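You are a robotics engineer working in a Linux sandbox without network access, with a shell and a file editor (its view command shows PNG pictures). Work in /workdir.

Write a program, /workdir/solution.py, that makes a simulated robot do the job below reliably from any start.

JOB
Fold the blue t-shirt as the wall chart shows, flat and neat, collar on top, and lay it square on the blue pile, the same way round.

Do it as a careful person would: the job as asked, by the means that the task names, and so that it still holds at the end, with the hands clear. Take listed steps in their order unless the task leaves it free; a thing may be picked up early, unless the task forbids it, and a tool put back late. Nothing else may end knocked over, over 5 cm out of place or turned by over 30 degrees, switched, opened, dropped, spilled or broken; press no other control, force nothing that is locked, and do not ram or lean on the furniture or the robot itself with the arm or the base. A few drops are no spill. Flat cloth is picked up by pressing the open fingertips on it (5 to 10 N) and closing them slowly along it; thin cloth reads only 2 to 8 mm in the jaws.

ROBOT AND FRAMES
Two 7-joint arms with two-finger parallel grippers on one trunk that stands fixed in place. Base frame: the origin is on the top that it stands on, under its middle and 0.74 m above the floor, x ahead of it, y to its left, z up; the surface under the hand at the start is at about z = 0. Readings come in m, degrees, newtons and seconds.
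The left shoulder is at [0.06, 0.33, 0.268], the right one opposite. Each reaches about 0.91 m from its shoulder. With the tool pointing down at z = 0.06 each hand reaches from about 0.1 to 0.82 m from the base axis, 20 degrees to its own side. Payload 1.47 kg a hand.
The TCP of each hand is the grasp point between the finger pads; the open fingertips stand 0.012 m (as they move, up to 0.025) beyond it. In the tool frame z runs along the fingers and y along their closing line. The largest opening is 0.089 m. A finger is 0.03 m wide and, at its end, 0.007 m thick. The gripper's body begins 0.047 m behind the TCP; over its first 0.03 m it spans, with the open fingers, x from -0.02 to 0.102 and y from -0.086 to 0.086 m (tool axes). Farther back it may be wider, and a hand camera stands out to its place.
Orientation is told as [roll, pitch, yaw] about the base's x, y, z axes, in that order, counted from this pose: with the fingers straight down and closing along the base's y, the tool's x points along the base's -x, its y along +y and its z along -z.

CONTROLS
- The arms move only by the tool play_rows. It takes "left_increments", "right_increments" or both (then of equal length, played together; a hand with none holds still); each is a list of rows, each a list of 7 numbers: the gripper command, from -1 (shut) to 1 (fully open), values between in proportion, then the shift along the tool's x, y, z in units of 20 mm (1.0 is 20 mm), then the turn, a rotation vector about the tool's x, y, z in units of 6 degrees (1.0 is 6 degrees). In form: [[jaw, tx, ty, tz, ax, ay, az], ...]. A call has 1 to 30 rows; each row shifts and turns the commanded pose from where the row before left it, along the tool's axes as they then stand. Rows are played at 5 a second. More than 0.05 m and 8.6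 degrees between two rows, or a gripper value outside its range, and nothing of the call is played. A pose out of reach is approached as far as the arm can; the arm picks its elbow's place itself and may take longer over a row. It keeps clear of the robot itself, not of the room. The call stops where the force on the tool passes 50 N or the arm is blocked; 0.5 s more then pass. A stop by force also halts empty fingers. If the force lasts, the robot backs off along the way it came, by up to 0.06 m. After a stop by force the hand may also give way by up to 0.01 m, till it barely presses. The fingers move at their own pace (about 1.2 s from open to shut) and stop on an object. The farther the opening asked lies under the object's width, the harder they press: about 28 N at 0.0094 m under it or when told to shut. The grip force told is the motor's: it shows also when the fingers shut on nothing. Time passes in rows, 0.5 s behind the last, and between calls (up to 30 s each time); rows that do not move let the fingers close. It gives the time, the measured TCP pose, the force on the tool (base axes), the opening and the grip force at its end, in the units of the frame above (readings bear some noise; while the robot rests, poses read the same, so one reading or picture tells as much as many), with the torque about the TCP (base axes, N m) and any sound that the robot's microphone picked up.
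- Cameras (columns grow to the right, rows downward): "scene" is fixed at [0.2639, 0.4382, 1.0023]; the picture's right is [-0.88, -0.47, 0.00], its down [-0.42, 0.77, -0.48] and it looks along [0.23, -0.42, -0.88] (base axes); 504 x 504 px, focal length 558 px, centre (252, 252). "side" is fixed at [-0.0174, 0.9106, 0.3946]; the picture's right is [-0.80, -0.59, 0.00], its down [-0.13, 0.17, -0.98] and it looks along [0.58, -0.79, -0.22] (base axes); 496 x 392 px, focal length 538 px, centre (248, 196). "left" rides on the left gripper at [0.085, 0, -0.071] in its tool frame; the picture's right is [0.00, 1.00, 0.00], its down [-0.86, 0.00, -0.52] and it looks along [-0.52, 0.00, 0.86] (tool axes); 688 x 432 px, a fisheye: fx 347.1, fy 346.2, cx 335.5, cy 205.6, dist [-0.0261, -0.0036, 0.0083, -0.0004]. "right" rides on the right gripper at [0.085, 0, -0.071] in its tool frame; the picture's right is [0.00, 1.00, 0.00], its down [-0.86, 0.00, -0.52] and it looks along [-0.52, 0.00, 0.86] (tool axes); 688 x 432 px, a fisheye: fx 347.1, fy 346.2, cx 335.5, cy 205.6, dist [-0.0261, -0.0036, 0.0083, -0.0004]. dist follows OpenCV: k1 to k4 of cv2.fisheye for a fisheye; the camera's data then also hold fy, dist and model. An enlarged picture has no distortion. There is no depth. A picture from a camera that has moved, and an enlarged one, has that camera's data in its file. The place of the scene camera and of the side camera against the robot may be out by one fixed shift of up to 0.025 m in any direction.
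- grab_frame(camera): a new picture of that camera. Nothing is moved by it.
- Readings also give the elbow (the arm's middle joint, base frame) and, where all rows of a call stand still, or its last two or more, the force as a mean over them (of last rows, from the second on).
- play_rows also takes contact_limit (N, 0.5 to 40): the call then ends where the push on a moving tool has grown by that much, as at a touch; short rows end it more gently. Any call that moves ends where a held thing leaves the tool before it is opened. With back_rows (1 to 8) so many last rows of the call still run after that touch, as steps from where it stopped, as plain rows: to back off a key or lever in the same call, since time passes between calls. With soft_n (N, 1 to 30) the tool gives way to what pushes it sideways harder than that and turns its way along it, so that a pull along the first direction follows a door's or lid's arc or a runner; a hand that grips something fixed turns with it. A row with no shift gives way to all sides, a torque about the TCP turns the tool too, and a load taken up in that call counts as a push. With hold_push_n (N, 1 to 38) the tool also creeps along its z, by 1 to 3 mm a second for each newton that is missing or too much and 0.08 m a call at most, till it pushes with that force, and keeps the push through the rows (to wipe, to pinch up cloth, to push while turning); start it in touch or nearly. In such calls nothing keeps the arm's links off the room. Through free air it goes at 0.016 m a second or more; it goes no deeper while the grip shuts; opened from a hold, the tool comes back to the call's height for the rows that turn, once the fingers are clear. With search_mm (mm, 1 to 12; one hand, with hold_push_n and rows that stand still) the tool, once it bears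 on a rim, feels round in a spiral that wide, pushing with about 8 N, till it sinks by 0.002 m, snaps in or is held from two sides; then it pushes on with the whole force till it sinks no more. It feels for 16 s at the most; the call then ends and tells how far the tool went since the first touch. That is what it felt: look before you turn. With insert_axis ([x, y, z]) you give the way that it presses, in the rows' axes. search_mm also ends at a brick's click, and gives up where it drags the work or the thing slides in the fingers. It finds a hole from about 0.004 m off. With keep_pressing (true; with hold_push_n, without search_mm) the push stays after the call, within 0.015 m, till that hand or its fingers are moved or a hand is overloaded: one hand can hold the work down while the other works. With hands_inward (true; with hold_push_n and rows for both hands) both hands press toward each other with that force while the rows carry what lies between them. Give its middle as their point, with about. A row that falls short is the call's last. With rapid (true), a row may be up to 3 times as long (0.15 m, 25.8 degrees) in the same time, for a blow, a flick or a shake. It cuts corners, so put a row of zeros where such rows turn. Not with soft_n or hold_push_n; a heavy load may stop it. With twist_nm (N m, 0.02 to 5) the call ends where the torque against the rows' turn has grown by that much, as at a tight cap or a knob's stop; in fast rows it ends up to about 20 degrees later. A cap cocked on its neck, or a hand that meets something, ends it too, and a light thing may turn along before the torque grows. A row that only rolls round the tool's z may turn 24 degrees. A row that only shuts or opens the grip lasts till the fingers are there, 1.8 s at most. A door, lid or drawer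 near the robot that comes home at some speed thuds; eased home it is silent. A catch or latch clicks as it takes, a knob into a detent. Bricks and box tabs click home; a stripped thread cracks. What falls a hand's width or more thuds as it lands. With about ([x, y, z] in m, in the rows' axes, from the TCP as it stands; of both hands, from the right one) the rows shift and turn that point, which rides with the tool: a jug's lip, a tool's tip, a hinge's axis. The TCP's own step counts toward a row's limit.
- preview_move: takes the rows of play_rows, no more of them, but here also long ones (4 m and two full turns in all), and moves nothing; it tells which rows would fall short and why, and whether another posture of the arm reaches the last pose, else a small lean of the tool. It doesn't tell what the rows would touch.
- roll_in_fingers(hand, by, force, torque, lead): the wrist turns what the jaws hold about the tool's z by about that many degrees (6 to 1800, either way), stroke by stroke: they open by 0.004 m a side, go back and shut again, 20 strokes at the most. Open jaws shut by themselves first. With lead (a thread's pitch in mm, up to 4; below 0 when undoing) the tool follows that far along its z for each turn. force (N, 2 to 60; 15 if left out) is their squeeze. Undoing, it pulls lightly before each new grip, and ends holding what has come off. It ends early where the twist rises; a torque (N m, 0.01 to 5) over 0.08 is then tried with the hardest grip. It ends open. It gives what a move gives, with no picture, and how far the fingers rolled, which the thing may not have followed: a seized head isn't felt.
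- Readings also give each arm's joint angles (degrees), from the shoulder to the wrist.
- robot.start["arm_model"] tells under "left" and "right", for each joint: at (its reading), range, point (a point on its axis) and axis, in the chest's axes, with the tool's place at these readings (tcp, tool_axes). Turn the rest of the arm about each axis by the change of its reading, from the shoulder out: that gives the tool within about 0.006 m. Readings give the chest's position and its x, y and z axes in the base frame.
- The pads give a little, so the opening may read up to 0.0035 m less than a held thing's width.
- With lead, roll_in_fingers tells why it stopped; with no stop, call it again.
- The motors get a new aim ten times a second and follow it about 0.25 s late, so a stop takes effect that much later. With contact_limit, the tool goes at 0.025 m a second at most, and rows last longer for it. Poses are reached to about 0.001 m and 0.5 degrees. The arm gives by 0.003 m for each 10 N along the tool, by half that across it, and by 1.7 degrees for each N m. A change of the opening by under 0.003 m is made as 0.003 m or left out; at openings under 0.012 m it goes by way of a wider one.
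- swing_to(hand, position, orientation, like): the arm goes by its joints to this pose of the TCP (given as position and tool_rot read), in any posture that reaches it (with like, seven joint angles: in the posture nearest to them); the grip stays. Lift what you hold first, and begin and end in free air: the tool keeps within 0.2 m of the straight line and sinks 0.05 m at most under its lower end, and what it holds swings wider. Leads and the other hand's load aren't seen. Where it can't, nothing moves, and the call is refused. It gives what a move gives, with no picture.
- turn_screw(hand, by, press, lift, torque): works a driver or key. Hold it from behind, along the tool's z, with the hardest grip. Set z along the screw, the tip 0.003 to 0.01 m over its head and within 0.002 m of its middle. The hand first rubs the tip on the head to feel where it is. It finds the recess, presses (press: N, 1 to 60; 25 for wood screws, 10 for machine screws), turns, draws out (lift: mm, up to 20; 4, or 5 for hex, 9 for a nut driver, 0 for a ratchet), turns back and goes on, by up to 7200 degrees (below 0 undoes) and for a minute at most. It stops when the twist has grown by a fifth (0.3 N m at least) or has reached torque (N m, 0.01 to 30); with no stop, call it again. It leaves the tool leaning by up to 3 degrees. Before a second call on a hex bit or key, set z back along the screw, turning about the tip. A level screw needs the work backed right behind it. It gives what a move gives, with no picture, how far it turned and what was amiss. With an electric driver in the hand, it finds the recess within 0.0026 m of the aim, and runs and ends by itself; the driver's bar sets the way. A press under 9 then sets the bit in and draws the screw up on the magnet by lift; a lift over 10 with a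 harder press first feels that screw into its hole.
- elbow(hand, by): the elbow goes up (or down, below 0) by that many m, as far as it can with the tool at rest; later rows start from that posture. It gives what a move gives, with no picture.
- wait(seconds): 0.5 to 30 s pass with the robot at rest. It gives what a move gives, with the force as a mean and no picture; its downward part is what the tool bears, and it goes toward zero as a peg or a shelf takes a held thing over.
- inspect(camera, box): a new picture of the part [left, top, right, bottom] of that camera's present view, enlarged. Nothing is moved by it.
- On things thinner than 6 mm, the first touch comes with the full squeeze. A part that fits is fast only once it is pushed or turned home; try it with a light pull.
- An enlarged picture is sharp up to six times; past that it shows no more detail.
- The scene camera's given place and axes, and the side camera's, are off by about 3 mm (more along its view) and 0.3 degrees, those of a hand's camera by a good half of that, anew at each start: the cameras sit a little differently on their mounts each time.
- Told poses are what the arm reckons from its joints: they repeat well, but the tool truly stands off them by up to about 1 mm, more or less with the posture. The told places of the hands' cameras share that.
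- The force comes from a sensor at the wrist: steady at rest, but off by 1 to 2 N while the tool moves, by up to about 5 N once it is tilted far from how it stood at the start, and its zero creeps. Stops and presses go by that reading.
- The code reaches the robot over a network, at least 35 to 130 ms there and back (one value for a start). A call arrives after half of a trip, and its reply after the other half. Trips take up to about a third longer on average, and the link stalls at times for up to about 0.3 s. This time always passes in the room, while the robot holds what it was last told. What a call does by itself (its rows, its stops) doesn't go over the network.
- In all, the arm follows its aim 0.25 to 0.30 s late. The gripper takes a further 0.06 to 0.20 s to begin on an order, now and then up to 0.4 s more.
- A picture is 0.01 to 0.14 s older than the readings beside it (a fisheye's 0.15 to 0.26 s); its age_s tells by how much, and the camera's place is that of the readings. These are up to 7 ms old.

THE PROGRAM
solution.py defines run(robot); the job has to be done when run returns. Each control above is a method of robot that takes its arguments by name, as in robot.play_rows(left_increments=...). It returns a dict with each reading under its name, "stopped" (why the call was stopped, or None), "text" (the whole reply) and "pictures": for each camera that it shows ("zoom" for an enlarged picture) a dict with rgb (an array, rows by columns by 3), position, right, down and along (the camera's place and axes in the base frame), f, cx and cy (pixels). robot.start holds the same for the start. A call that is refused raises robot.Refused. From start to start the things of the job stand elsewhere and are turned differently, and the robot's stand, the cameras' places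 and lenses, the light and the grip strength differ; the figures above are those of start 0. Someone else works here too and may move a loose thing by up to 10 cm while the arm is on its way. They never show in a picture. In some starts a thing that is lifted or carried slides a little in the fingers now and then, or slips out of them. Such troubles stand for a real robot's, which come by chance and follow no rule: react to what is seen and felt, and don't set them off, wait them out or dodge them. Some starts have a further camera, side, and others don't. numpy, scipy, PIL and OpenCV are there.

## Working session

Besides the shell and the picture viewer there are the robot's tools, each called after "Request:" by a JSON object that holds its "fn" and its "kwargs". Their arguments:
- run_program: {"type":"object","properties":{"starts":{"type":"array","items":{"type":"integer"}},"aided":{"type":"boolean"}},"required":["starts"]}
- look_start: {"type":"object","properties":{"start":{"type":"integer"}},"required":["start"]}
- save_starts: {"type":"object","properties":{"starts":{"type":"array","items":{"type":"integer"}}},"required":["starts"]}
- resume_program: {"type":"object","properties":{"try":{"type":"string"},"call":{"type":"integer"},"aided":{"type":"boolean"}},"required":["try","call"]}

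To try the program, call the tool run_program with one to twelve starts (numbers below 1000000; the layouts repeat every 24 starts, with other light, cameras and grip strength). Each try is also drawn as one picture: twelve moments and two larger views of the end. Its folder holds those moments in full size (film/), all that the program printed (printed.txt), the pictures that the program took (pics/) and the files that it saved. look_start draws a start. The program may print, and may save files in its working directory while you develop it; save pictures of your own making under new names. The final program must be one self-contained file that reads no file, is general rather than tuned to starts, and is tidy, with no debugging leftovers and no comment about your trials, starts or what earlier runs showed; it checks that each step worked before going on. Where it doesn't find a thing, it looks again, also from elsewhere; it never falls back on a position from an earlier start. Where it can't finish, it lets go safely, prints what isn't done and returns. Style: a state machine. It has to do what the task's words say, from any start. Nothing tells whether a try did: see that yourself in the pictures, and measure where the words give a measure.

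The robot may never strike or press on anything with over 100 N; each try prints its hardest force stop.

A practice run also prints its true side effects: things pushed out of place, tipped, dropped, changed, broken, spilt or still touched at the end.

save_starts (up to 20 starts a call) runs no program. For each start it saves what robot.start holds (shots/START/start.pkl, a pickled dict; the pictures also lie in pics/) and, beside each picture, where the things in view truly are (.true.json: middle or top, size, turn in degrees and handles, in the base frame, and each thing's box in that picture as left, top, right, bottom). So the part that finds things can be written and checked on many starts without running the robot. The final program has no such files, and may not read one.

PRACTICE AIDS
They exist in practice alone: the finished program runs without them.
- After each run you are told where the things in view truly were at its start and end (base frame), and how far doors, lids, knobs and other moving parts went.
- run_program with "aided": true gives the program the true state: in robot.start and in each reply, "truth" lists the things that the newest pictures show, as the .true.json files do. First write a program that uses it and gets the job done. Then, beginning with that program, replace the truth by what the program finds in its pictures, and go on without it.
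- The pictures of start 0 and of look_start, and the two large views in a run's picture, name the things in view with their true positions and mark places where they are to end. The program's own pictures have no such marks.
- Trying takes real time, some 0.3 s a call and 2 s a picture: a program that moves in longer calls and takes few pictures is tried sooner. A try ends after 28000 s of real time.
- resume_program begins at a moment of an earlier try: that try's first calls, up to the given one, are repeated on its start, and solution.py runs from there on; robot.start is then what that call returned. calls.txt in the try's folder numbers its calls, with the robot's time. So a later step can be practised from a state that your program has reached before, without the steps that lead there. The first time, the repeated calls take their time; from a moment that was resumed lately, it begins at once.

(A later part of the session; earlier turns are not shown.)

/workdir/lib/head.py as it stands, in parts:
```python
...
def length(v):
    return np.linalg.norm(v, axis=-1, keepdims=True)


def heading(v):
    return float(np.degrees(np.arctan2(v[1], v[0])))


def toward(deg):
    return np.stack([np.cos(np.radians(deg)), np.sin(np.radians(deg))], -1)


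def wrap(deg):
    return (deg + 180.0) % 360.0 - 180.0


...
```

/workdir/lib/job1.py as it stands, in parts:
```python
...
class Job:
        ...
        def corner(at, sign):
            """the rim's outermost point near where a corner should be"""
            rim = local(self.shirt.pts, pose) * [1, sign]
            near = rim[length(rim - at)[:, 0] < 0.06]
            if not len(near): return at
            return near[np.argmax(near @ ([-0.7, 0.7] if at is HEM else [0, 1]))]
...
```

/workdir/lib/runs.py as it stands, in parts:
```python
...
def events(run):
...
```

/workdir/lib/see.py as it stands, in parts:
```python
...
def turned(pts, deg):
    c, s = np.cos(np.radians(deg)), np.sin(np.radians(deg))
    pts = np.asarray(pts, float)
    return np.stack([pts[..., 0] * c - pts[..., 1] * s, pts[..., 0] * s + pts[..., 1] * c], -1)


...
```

View /workdir/v/a.png

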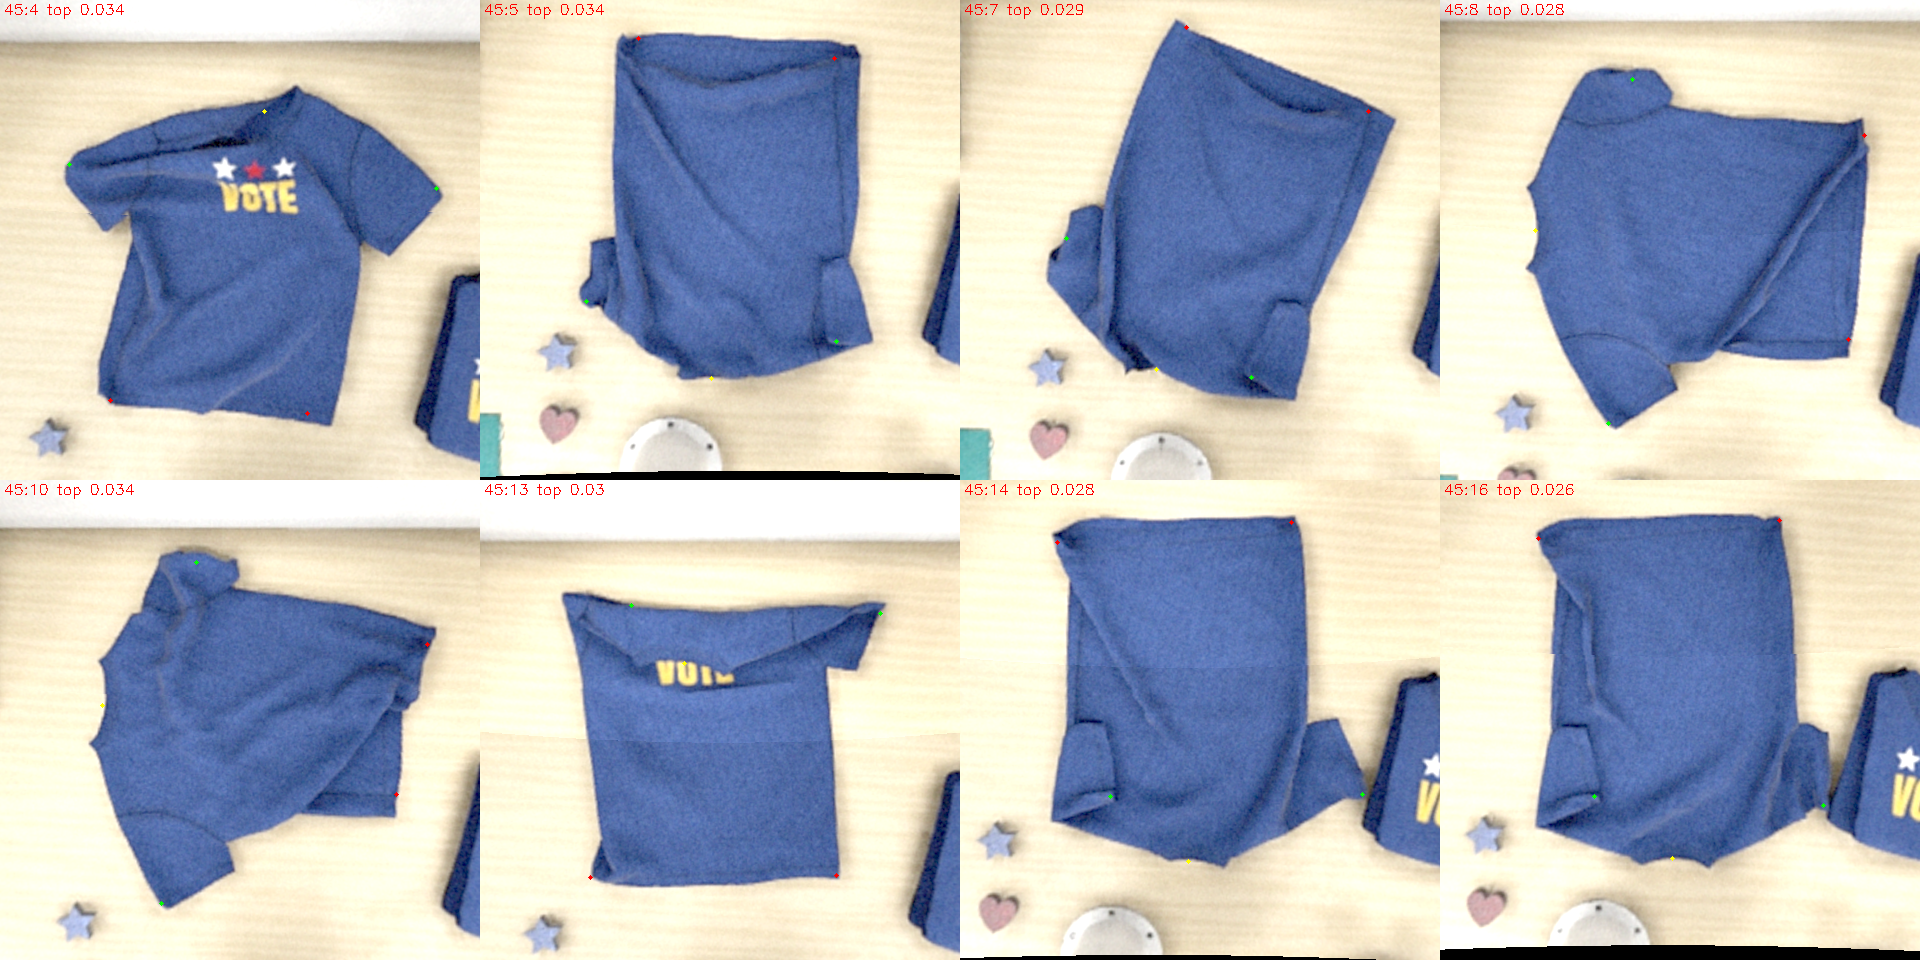

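View /workdir/v/b.png

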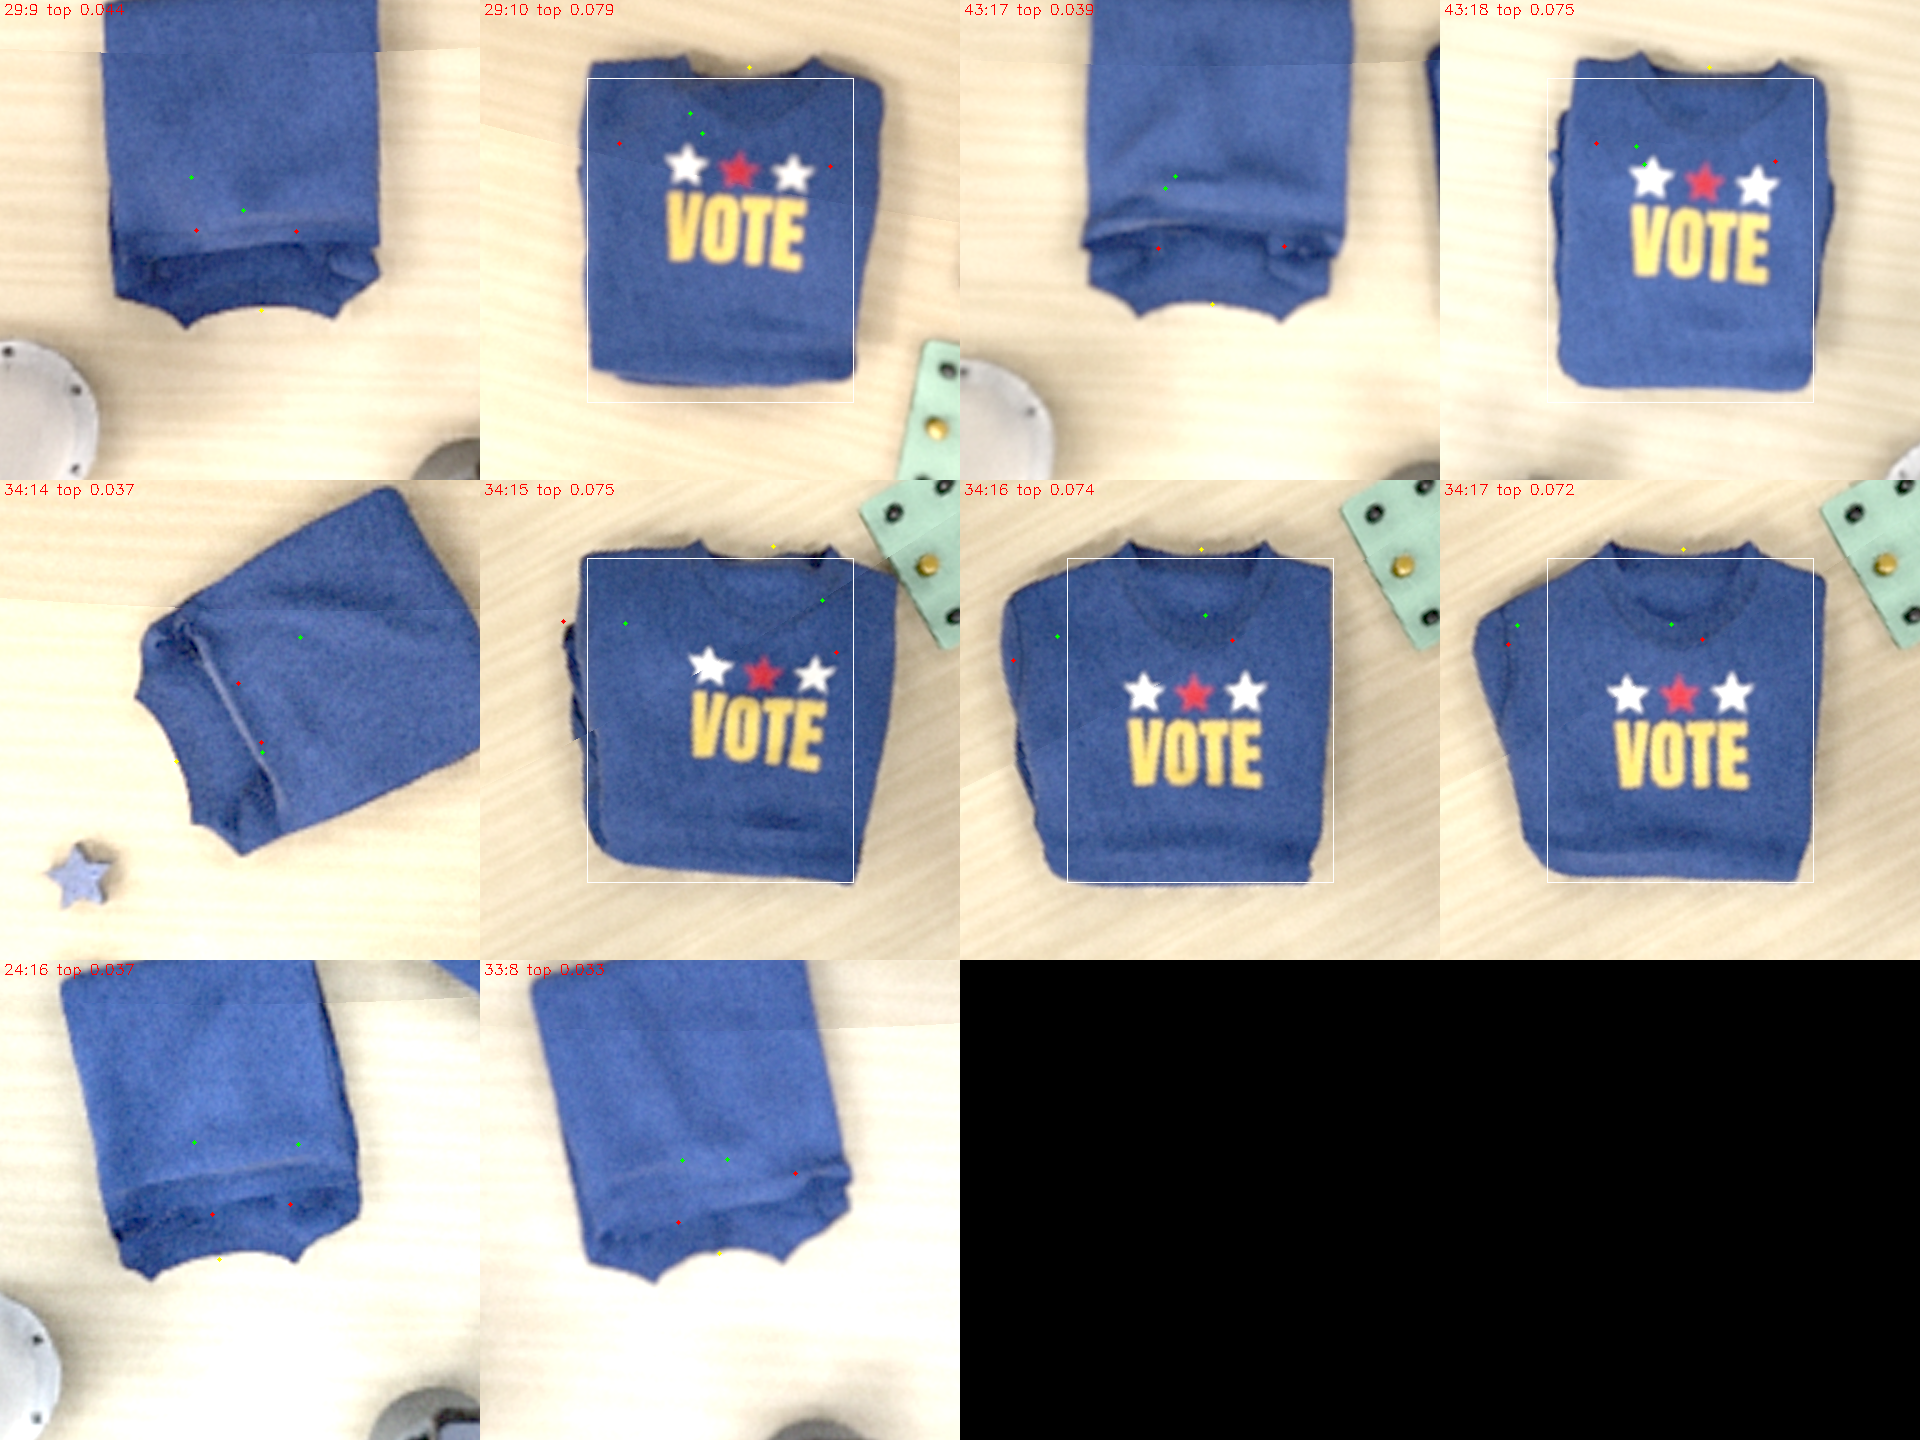

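```bash
cd /workdir; for s in 24 28 29 32 33 34 35 39 42 43; do echo "== $s"; grep -E '^(CHECK|PACKET|ONPILE|FOLD hem|DRAW|TURN)' runs/016_start$s/log.txt | sed 's/  */ /g; s/\b0\./\./g; s/\[ /[/g; s/ \]/]/g' | cut -c1-190; done
```

```text
== 24
CHECK (-1,) [.603 .285 -176.09] moved [-.001 -.001] [.433 .252] .75 [85 87 88 87 88 88 87 84 83 81]
DRAW (0, 1) [.603 .285 -176.09] [.585 .197 -176.09] .031
CHECK (-1,) [.583 .21 -178.349] moved [.002 -.014] [.432 .259] .79 [93 96 96 98 98 101 102 101 101 102]
DRAW (0, 1) [.583 .21 -178.349] [.584 .18 -178.349] .033
CHECK (-1,) [.58 .197 -177.633] moved [.003 -.017] [.431 .262] .71 [103 100 100 102 101 103 103 103 106 104]
CHECK () [.581 .185 -173.852] moved [-. .012] [.439 .176] .8 [89 87 86 88 89 89 89 88 92 90] [89 91 89 87 90 89 88 86 85 85]
FOLD hem [.439 .176] [.028 .074] [.017 -.074] .397 .001
PACKET [.365 .178 -168.519] moved [.012 -.016] [.229 .181] out .002 fill .93
TURN [.365 .178 -168.519] [.413 -.09 -30.783]
== 28
CHECK (-1,) [.336 .45 -89.095] moved [.001 .009] [.445 .254] .66 [76 81 84 85 87 86 85 82 68 56]
CHECK (-1,) [.542 .134 160.616] moved [-.003 .] [.436 .246] .85 [83 87 88 87 87 86 86 86 88 91]
DRAW (0, 1) [.542 .134 160.616] [.522 .077 160.616] .032
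== 29
CHECK (-1,) [.586 .168 -179.039] moved [.001 .001] [.438 .241] .64 [77 78 81 83 82 82 82 82 80 77]
CHECK () [.586 .16 179.416] moved [-. .008] [.433 .182] .91 [89 90 90 90 91 89 90 90 90 89] [87 86 86 90 91 91 90 90 92 91]
FOLD hem [.433 .182] [.019 .076] [.024 -.07] .385 -.002
PACKET [.369 .171 182.765] moved [.008 -.009] [.231 .19] out .004 fill .945
TURN [.369 .171 182.765] [.371 -.229 11.376]
ONPILE [array([.009, -.008, -4.262])] [-.103 -.113] [.126 .099]
TURN [.301 -.249 7.115] [.371 -.229 11.376]
== 32
CHECK (-1,) [.641 .204 148.367] moved [-.002 .002] [.443 .245] .73 [82 83 83 84 83 84 84 86 89 96]
DRAW (0, 1) [.641 .204 148.367] [.552 -.113 118.367] .011
CHECK (-1,) [.557 -.107 118.176] moved [.003 -.007] [.438 .253] .86 [89 91 92 93 94 94 94 96 93 101]
== 33
CHECK (-1,) [.596 .155 -170.974] moved [-.003 .] [.434 .251] .93 [89 90 92 92 93 92 92 92 92 92]
CHECK () [.595 .159 -168.896] moved [. -.004] [.435 .189] .92 [92 93 94 93 93 90 93 95 99 100] [89 91 93 93 97 96 94 94 94 93]
FOLD hem [.435 .189] [.024 .08] [.019 -.072] .391 .001
PACKET [.383 .112 -168.035] moved [.01 .006] [.229 .191] out .002 fill .938
TURN [.383 .112 -168.035] [.35 -.254 22.073]
CHECK (1,) [.615 .109 -178.865] moved [-.002 .001] [.437 .259] .94 [91 93 96 97 98 96 93 92 91 89]
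== 34
CHECK (-1,) [.508 .044 111.614] moved [-.004 -.004] [.439 .241] .66 [75 77 79 79 79 79 79 78 76 74]
CHECK () [.518 .047 111.842] moved [-. -.01] [.436 .183] .9 [87 89 91 92 92 93 93 91 90 88] [84 89 92 92 92 92 90 91 93 90]
FOLD hem [.436 .183] [.02 .072] [.02 -.069] .392 -.0
PACKET [.451 .254 116.343] moved [.011 -.015] [.236 .191] out .002 fill .918
TURN [.451 .254 116.343] [.282 -.122 -30.498]
ONPILE [array([-.004, -.024, -5.884])] [-.112 -.122] [.125 .11]
TURN [.195 -.093 -36.382] [.282 -.122 -30.498]
ONPILE [array([-.02 , .006, -.616])] [-.115 -.091] [.125 .141]
TURN [.191 -.066 -31.114] [.282 -.122 -30.498]
ONPILE [array([-.022, .001, .099])] [-.111 -.1] [.124 .146]
== 35
CHECK (-1,) [.516 .066 179.936] moved [-.001 .003] [.438 .242] .73 [83 84 84 82 80 82 84 85 86 84]
CHECK () [.516 .076 179.863] moved [-. -.009] [.438 .187] .91 [93 93 93 92 91 91 93 93 95 94] [86 91 93 95 95 95 94 93 95 92]
DRAW (0, 1) [.516 .076 179.863] [.471 -.002 179.863] .01
CHECK () [.474 .002 179.243] moved [-.003 -.004] [.435 .193] .88 [93 94 94 95 95 96 96 97 99 96] [89 93 96 98 99 98 98 96 97 96]
FOLD hem [.435 .193] [.028 .08] [.019 -.074] .39 .001
== 39
CHECK (-1,) [.541 .1 105.537] moved [-.004 -.004] [.431 .251] .79 [73 84 90 91 90 89 89 89 86 85]
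DRAW (0, 1) [.541 .1 105.537] [.483 .084 105.537] .032
CHECK (-1,) [.522 .102 110.41] moved [.008 -.042] [.43 .262] .79 [101 102 103 101 99 95 95 92 92 91]
DRAW (0, 1) [.522 .102 110.41] [.497 .085 110.41] .032
CHECK (-1,) [.51 .096 114.077] moved [.006 -.016] [.431 .266] .76 [108 108 107 104 100 97 94 91 87 86]
DRAW (-1, 0) [.51 .096 114.077] [.521 .04 106.577] .031
CHECK (-1,) [.517 .044 107.943] moved [.005 .003] [.43 .266] .75 [110 109 108 103 99 95 91 89 86 86]
== 42
CHECK (-1,) [.601 .181 176.569] moved [-. -.001] [.432 .238] .62 [75 78 80 80 77 77 77 77 79 79]
DRAW (0, 1) [.601 .181 176.569] [.597 .121 176.569] .032
CHECK (-1,) [.602 .13 175.011] moved [-.004 -.009] [.431 .246] .77 [85 85 86 86 87 86 85 84 85 85]
== 43
CHECK (-1,) [.643 .211 171.409] moved [. .] [.436 .241] .68 [83 83 83 82 82 81 80 80 81 80]
DRAW (0, 1) [.643 .211 171.409] [.632 .15 178.909] .031
CHECK (-1,) [.632 .161 178.219] moved [. -.011] [.429 .251] .88 [93 94 93 93 92 91 90 88 89 88]
CHECK (-1,) [.647 .211 171.459] moved [-.003 -.001] [.434 .239] .66 [86 86 83 78 76 76 75 74 74 76]
DRAW (0, 1) [.647 .211 171.459] [.599 .101 171.459] .031
CHECK (-1,) [.603 .118 172.083] moved [-.002 -.017] [.429 .246] .77 [94 92 89 84 86 84 83 82 81 82]
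CHECK () [.602 .113 173.215] moved [.001 .005] [.431 .174] .74 [93 90 88 83 81 81 81 80 81 82] [91 92 91 91 91 90 88 87 85 84]
FOLD hem [.431 .174] [.025 .077] [.019 -.075] .381 .006
PACKET [.384 .149 177.915] moved [.011 -.005] [.23 .182] out .001 fill .943
TURN [.384 .149 177.915] [.255 -.096 6.737]
ONPILE [array([-.001, -.013, -5.869])] [-.107 -.109] [.13 .091]
TURN [.174 -.114 .868] [.255 -.096 6.737]
```

```bash
cd /workdir; cat > t17.py <<'E'
from lib.runs import *
def hands(l): return [(np.array(m[1].split(),float),np.array(m[2].split(),float),float(m[3])) for m in re.finditer(r'\| [lr] \[([^\]]*)\] \[([^\]]*)\] F\[[^\]]*\] w([\d\.]+)',l)]
for d in sorted(glob.glob(f'runs/{sys.argv[1]}_start*')):
    run=d[5:]; E=events(run)
    for i,(e,f) in enumerate(zip(E,E[1:])):
        r=[l for l in e['lines'] if l.startswith(('RELAY berth','RELAY hem'))]
        if not r or any(l.startswith(('MISHAP','LOST')) for l in e['lines']) or not e['T'] or not f['T']: continue
        tk=[l for l in e['calls'] if '/take' in l][-1]; cr=[l for l in e['calls'] if '/carry' in l][-1]
        a,b=hands(tk),hands(cr); line=heading(a[0][0][:2]-a[1][0][:2]); l2=heading(b[0][0][:2]-b[1][0][:2])
        C=e['T'][0][:2]; mid=(a[0][0][:2]+a[1][0][:2])/2; inn=turned(toward(line),90); inn*=np.sign((e['T'][1][:2]-mid)@inn)
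        mid2=(b[0][0][:2]+b[1][0][:2])/2; in2=turned(toward(l2),90); in2*=np.sign((f['T'][1][:2]-mid2)@in2)
        s=''
        for k in (0,1):
            j=np.argmin(length(C[:,:2]-a[k][0][:2])); out=toward(line)*(1-2*k); o2=toward(l2)*(1-2*k); g=C[j,:2]-a[k][0][:2]; h=f['T'][0][j]; hh=h[:2]-b[k][0][:2]
            s+=f" || turn {wrap(a[k][1][0]-line):4.0f}>{wrap(b[k][1][0]-l2):4.0f} corner({-g@inn*1000:3.0f},{g@out*1000:3.0f},z{C[j,2]*1000:2.0f}) w{a[k][2]:.1f}>{b[k][2]:.1f} -> ({-hh@in2*1000:3.0f},{hh@o2*1000:3.0f},z{h[2]*1000:2.0f})"
        J=[l for l in f['lines'] if l.startswith('JUDGE')]
        print(run[9:],f'i{i:<2}',s,f"span {np.linalg.norm(a[0][0][:2]-a[1][0][:2]):.3f}>{np.linalg.norm(b[0][0][:2]-b[1][0][:2]):.3f} open {f['T'][2]}",J[0].split()[1] if J else '')
E
python3 t17.py 016
```

```text
24 i10  || turn    0>  -1 corner( 13, 19,z 2) w2.0>2.0 -> (  4, 20,z 2) || turn    0>  -1 corner( 16, 19,z 6) w2.8>2.8 -> ( 14, 18,z 7) span 0.279>0.276 open 0.9 0.73
28 i7   || turn -180>-180 corner( 19, 19,z 2) w2.3>2.3 -> ( 10, 18,z21) || turn    0>   0 corner( -9, 26,z17) w2.7>2.3 -> ( -7, 23,z16) span 0.252>0.253 open 0.87 0.59
28 i8   || turn  180> 180 corner( 10, 19,z21) w3.2>2.7 -> ( 18, 20,z12) || turn  -90> -90 corner( -9, 14,z16) w4.0>2.3 -> (  9, 14,z19) span 0.261>0.258 open 0.89 0.66
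28 i14  || turn   -0>   0 corner( 10, 16,z14) w4.0>2.3 -> ( 21, 19,z 7) || turn   90>  90 corner(  3, 12,z15) w3.2>2.7 -> (  6, 12,z19) span 0.275>0.277 open 0.95 0.78
29 i4   || turn  180>-180 corner( 11,  9,z10) w2.4>2.4 -> ( 15,  8,z 8) || turn  180>-180 corner( 11, 22,z 2) w3.2>2.4 -> ( 19, 21,z11) span 0.276>0.277 open 0.96 0.86
29 i5   || turn    0>  -0 corner( 18, 16,z11) w4.4>2.4 -> ( 10,  7,z 8) || turn    0>  -0 corner( 13,  9,z 8) w4.0>3.2 -> ( 17,  7,z 8) span 0.281>0.278 open 0.96 0.83
32 i4   || turn -180>-180 corner(  8, 16,z12) w4.0>3.5 -> ( 16, 18,z13) || turn  -91> -90 corner(-13,-48,z 2) w4.4>3.3 -> (-45, -9,z 1) span 0.277>0.283 open 0.8 0.53
32 i9   || turn   90>  90 corner( 12,  8,z 8) w2.4>2.4 -> ( 16,  2,z 8) || turn    0>  -0 corner(  1,-42,z 2) w5.9>4.4 -> ( 18,-40,z 2) span 0.285>0.284 open 0.86 0.63
32 i11  || turn  180>-180 corner( 12, 12,z 3) w2.9>2.9 -> ( 16,  6,z 7) || turn   -0>   0 corner( 15, 24,z 6) w3.3>3.3 -> ( 23, 22,z13) span 0.273>0.271 open 0.96 0.8
33 i4   || turn  179> 179 corner( 12, 25,z 2) w3.6>2.9 -> ( 20, 24,z 6) || turn  179>-180 corner( 14, 10,z 4) w4.1>3.6 -> ( 15, 11,z12) span 0.274>0.274 open 0.94 0.79
33 i16  || turn   -0>  -0 corner( 16,  9,z 2) w2.4>2.4 -> ( 14, 19,z 4) || turn   -0>  -0 corner( 16, 26,z 4) w2.9>2.9 -> ( 17, 23,z 3) span 0.275>0.277 open 0.94 0.81
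34 i6   || turn -179> 180 corner( 22, 16,z12) w2.3>1.9 -> ( 22, 14,z 9) || turn    1>  -0 corner( 10,  6,z 4) w3.0>3.0 -> ( 38,  4,z13) span 0.258>0.258 open 0.94 0.81
34 i7   || turn  -87> -89 corner(  8,  2,z13) w4.6>4.2 -> (  1, -4,z25) || turn   93>  79 corner(  8, 11,z 9) w2.7>2.7 -> ( -6, 11,z 8) span 0.264>0.268 open 0.81 0.48
34 i9   || turn    0>   1 corner( 26, 11,z 2) w3.4>3.0 -> ( 14, 13,z16) || turn    0>   1 corner( 22, 15,z 2) w3.4>2.3 -> (  6, 10,z15) span 0.269>0.267 open 0.93 0.73
35 i7   || turn  180> 180 corner( 25, 22,z 2) w5.3>4.8 -> ( 24, 17,z19) || turn   -0>  -0 corner( 22, 19,z11) w3.2>2.8 -> ( 20,  9,z13) span 0.278>0.283 open 0.97 0.82
35 i14  || turn  -90> -91 corner( 20, 13,z12) w2.3>2.3 -> ( -7, 11,z17) || turn   -0>  -1 corner( 18, 23,z 3) w3.2>3.2 -> (  2, 16,z15) span 0.273>0.272 open 0.91 0.74
35 i15  || turn -180>-180 corner(-25, 13,z17) w3.2>2.8 -> (-19, 14,z19) || turn    0>   0 corner(  8, 21,z15) w2.3>2.3 -> ( -5, 10,z18) span 0.265>0.267 open 0.87 0.55
39 i14  || turn -179>-180 corner( 22, 21,z 7) w4.8>3.9 -> ( 22, 26,z 3) || turn    1>   0 corner( 26, -3,z 6) w2.8>2.5 -> ( 22,  5,z19) span 0.233>0.233 open 0.8 0.53
39 i16  || turn   91>  73 corner( 12,  6,z16) w3.9>2.5 -> (  4, 17,z30) || turn  -89> -90 corner( 12,  9,z 5) w3.6>2.5 -> ( -9,  9,z 7) span 0.281>0.273 open 0.84 0.52
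42 i4   || turn  -90> -90 corner( 23, 24,z 3) w3.2>2.8 -> ( 20, 26,z 6) || turn   -0>   1 corner( 20,  7,z 2) w4.4>3.6 -> ( 11, 14,z 2) span 0.278>0.271 open 0.93 0.77
43 i3   || turn   91>  90 corner( 16,  8,z13) w3.9>2.3 -> ( 28,  7,z 7) || turn    1>   0 corner( 21, 15,z 7) w3.9>3.6 -> ( 16, 14,z 5) span 0.269>0.271 open 0.95 0.75
43 i5   || turn    0>   0 corner( 19,  7,z10) w3.6>2.3 -> ( 19, 23,z17) || turn    0>   0 corner( 22, 21,z 3) w3.6>2.3 -> ( 20, 20,z 6) span 0.278>0.273 open 0.94 0.77
43 i12  || turn -179>-180 corner( 22, 21,z 8) w3.1>3.1 -> ( 21, 19,z 5) || turn    1>   0 corner( 20, 15,z 2) w3.1>2.9 -> ( 18,  7,z11) span 0.275>0.272 open 1.0 0.91
45 i4   || turn -179> 180 corner( 23,  7,z15) w2.4>2.4 -> ( 20,  6,z14) || turn    2>  -0 corner(  7,-12,z 2) w2.7>2.7 -> (  3,-12,z 7) span 0.251>0.252 open 0.85 0.55
45 i5   || turn    0>   0 corner( 15, -5,z14) w4.3>3.5 -> ( 13,  7,z 2) || turn  -90> -90 corner(  1, -8,z 7) w2.7>2.7 -> (  9,-14,z 6) span 0.259>0.258 open 0.88 0.62
45 i6   || turn    0>  -0 corner( 22,  5,z 2) w4.1>2.7 -> ( 21,  5,z 2) || turn    0>  -0 corner(  4,-12,z 6) w3.5>2.4 -> ( 11,-13,z10) span 0.258>0.259 open 0.85 0.52
45 i11  || turn  180>-180 corner( 15,  1,z 5) w3.5>3.2 -> ( 27,  3,z 8) || turn   -0>   0 corner( 10,-11,z12) w2.7>2.4 -> (  4, -5,z 4) span 0.231>0.236 open 0.81 0.41
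45 i13  || turn    0>  -0 corner( 15, 27,z 2) w3.2>2.7 -> ( 13, 20,z28) || turn    0>  -0 corner( 16, 17,z 5) w3.2>3.5 -> ( 15, 13,z10) span 0.264>0.261 open 0.88 0.6
45 i14  || turn   -0>  -1 corner( -1, 22,z28) w2.4>2.4 -> (  2, 28,z11) || turn   -0>  -1 corner( 12, 11,z10) w4.3>2.7 -> ( 12, 22,z11) span 0.260>0.256 open 0.87 0.57
```

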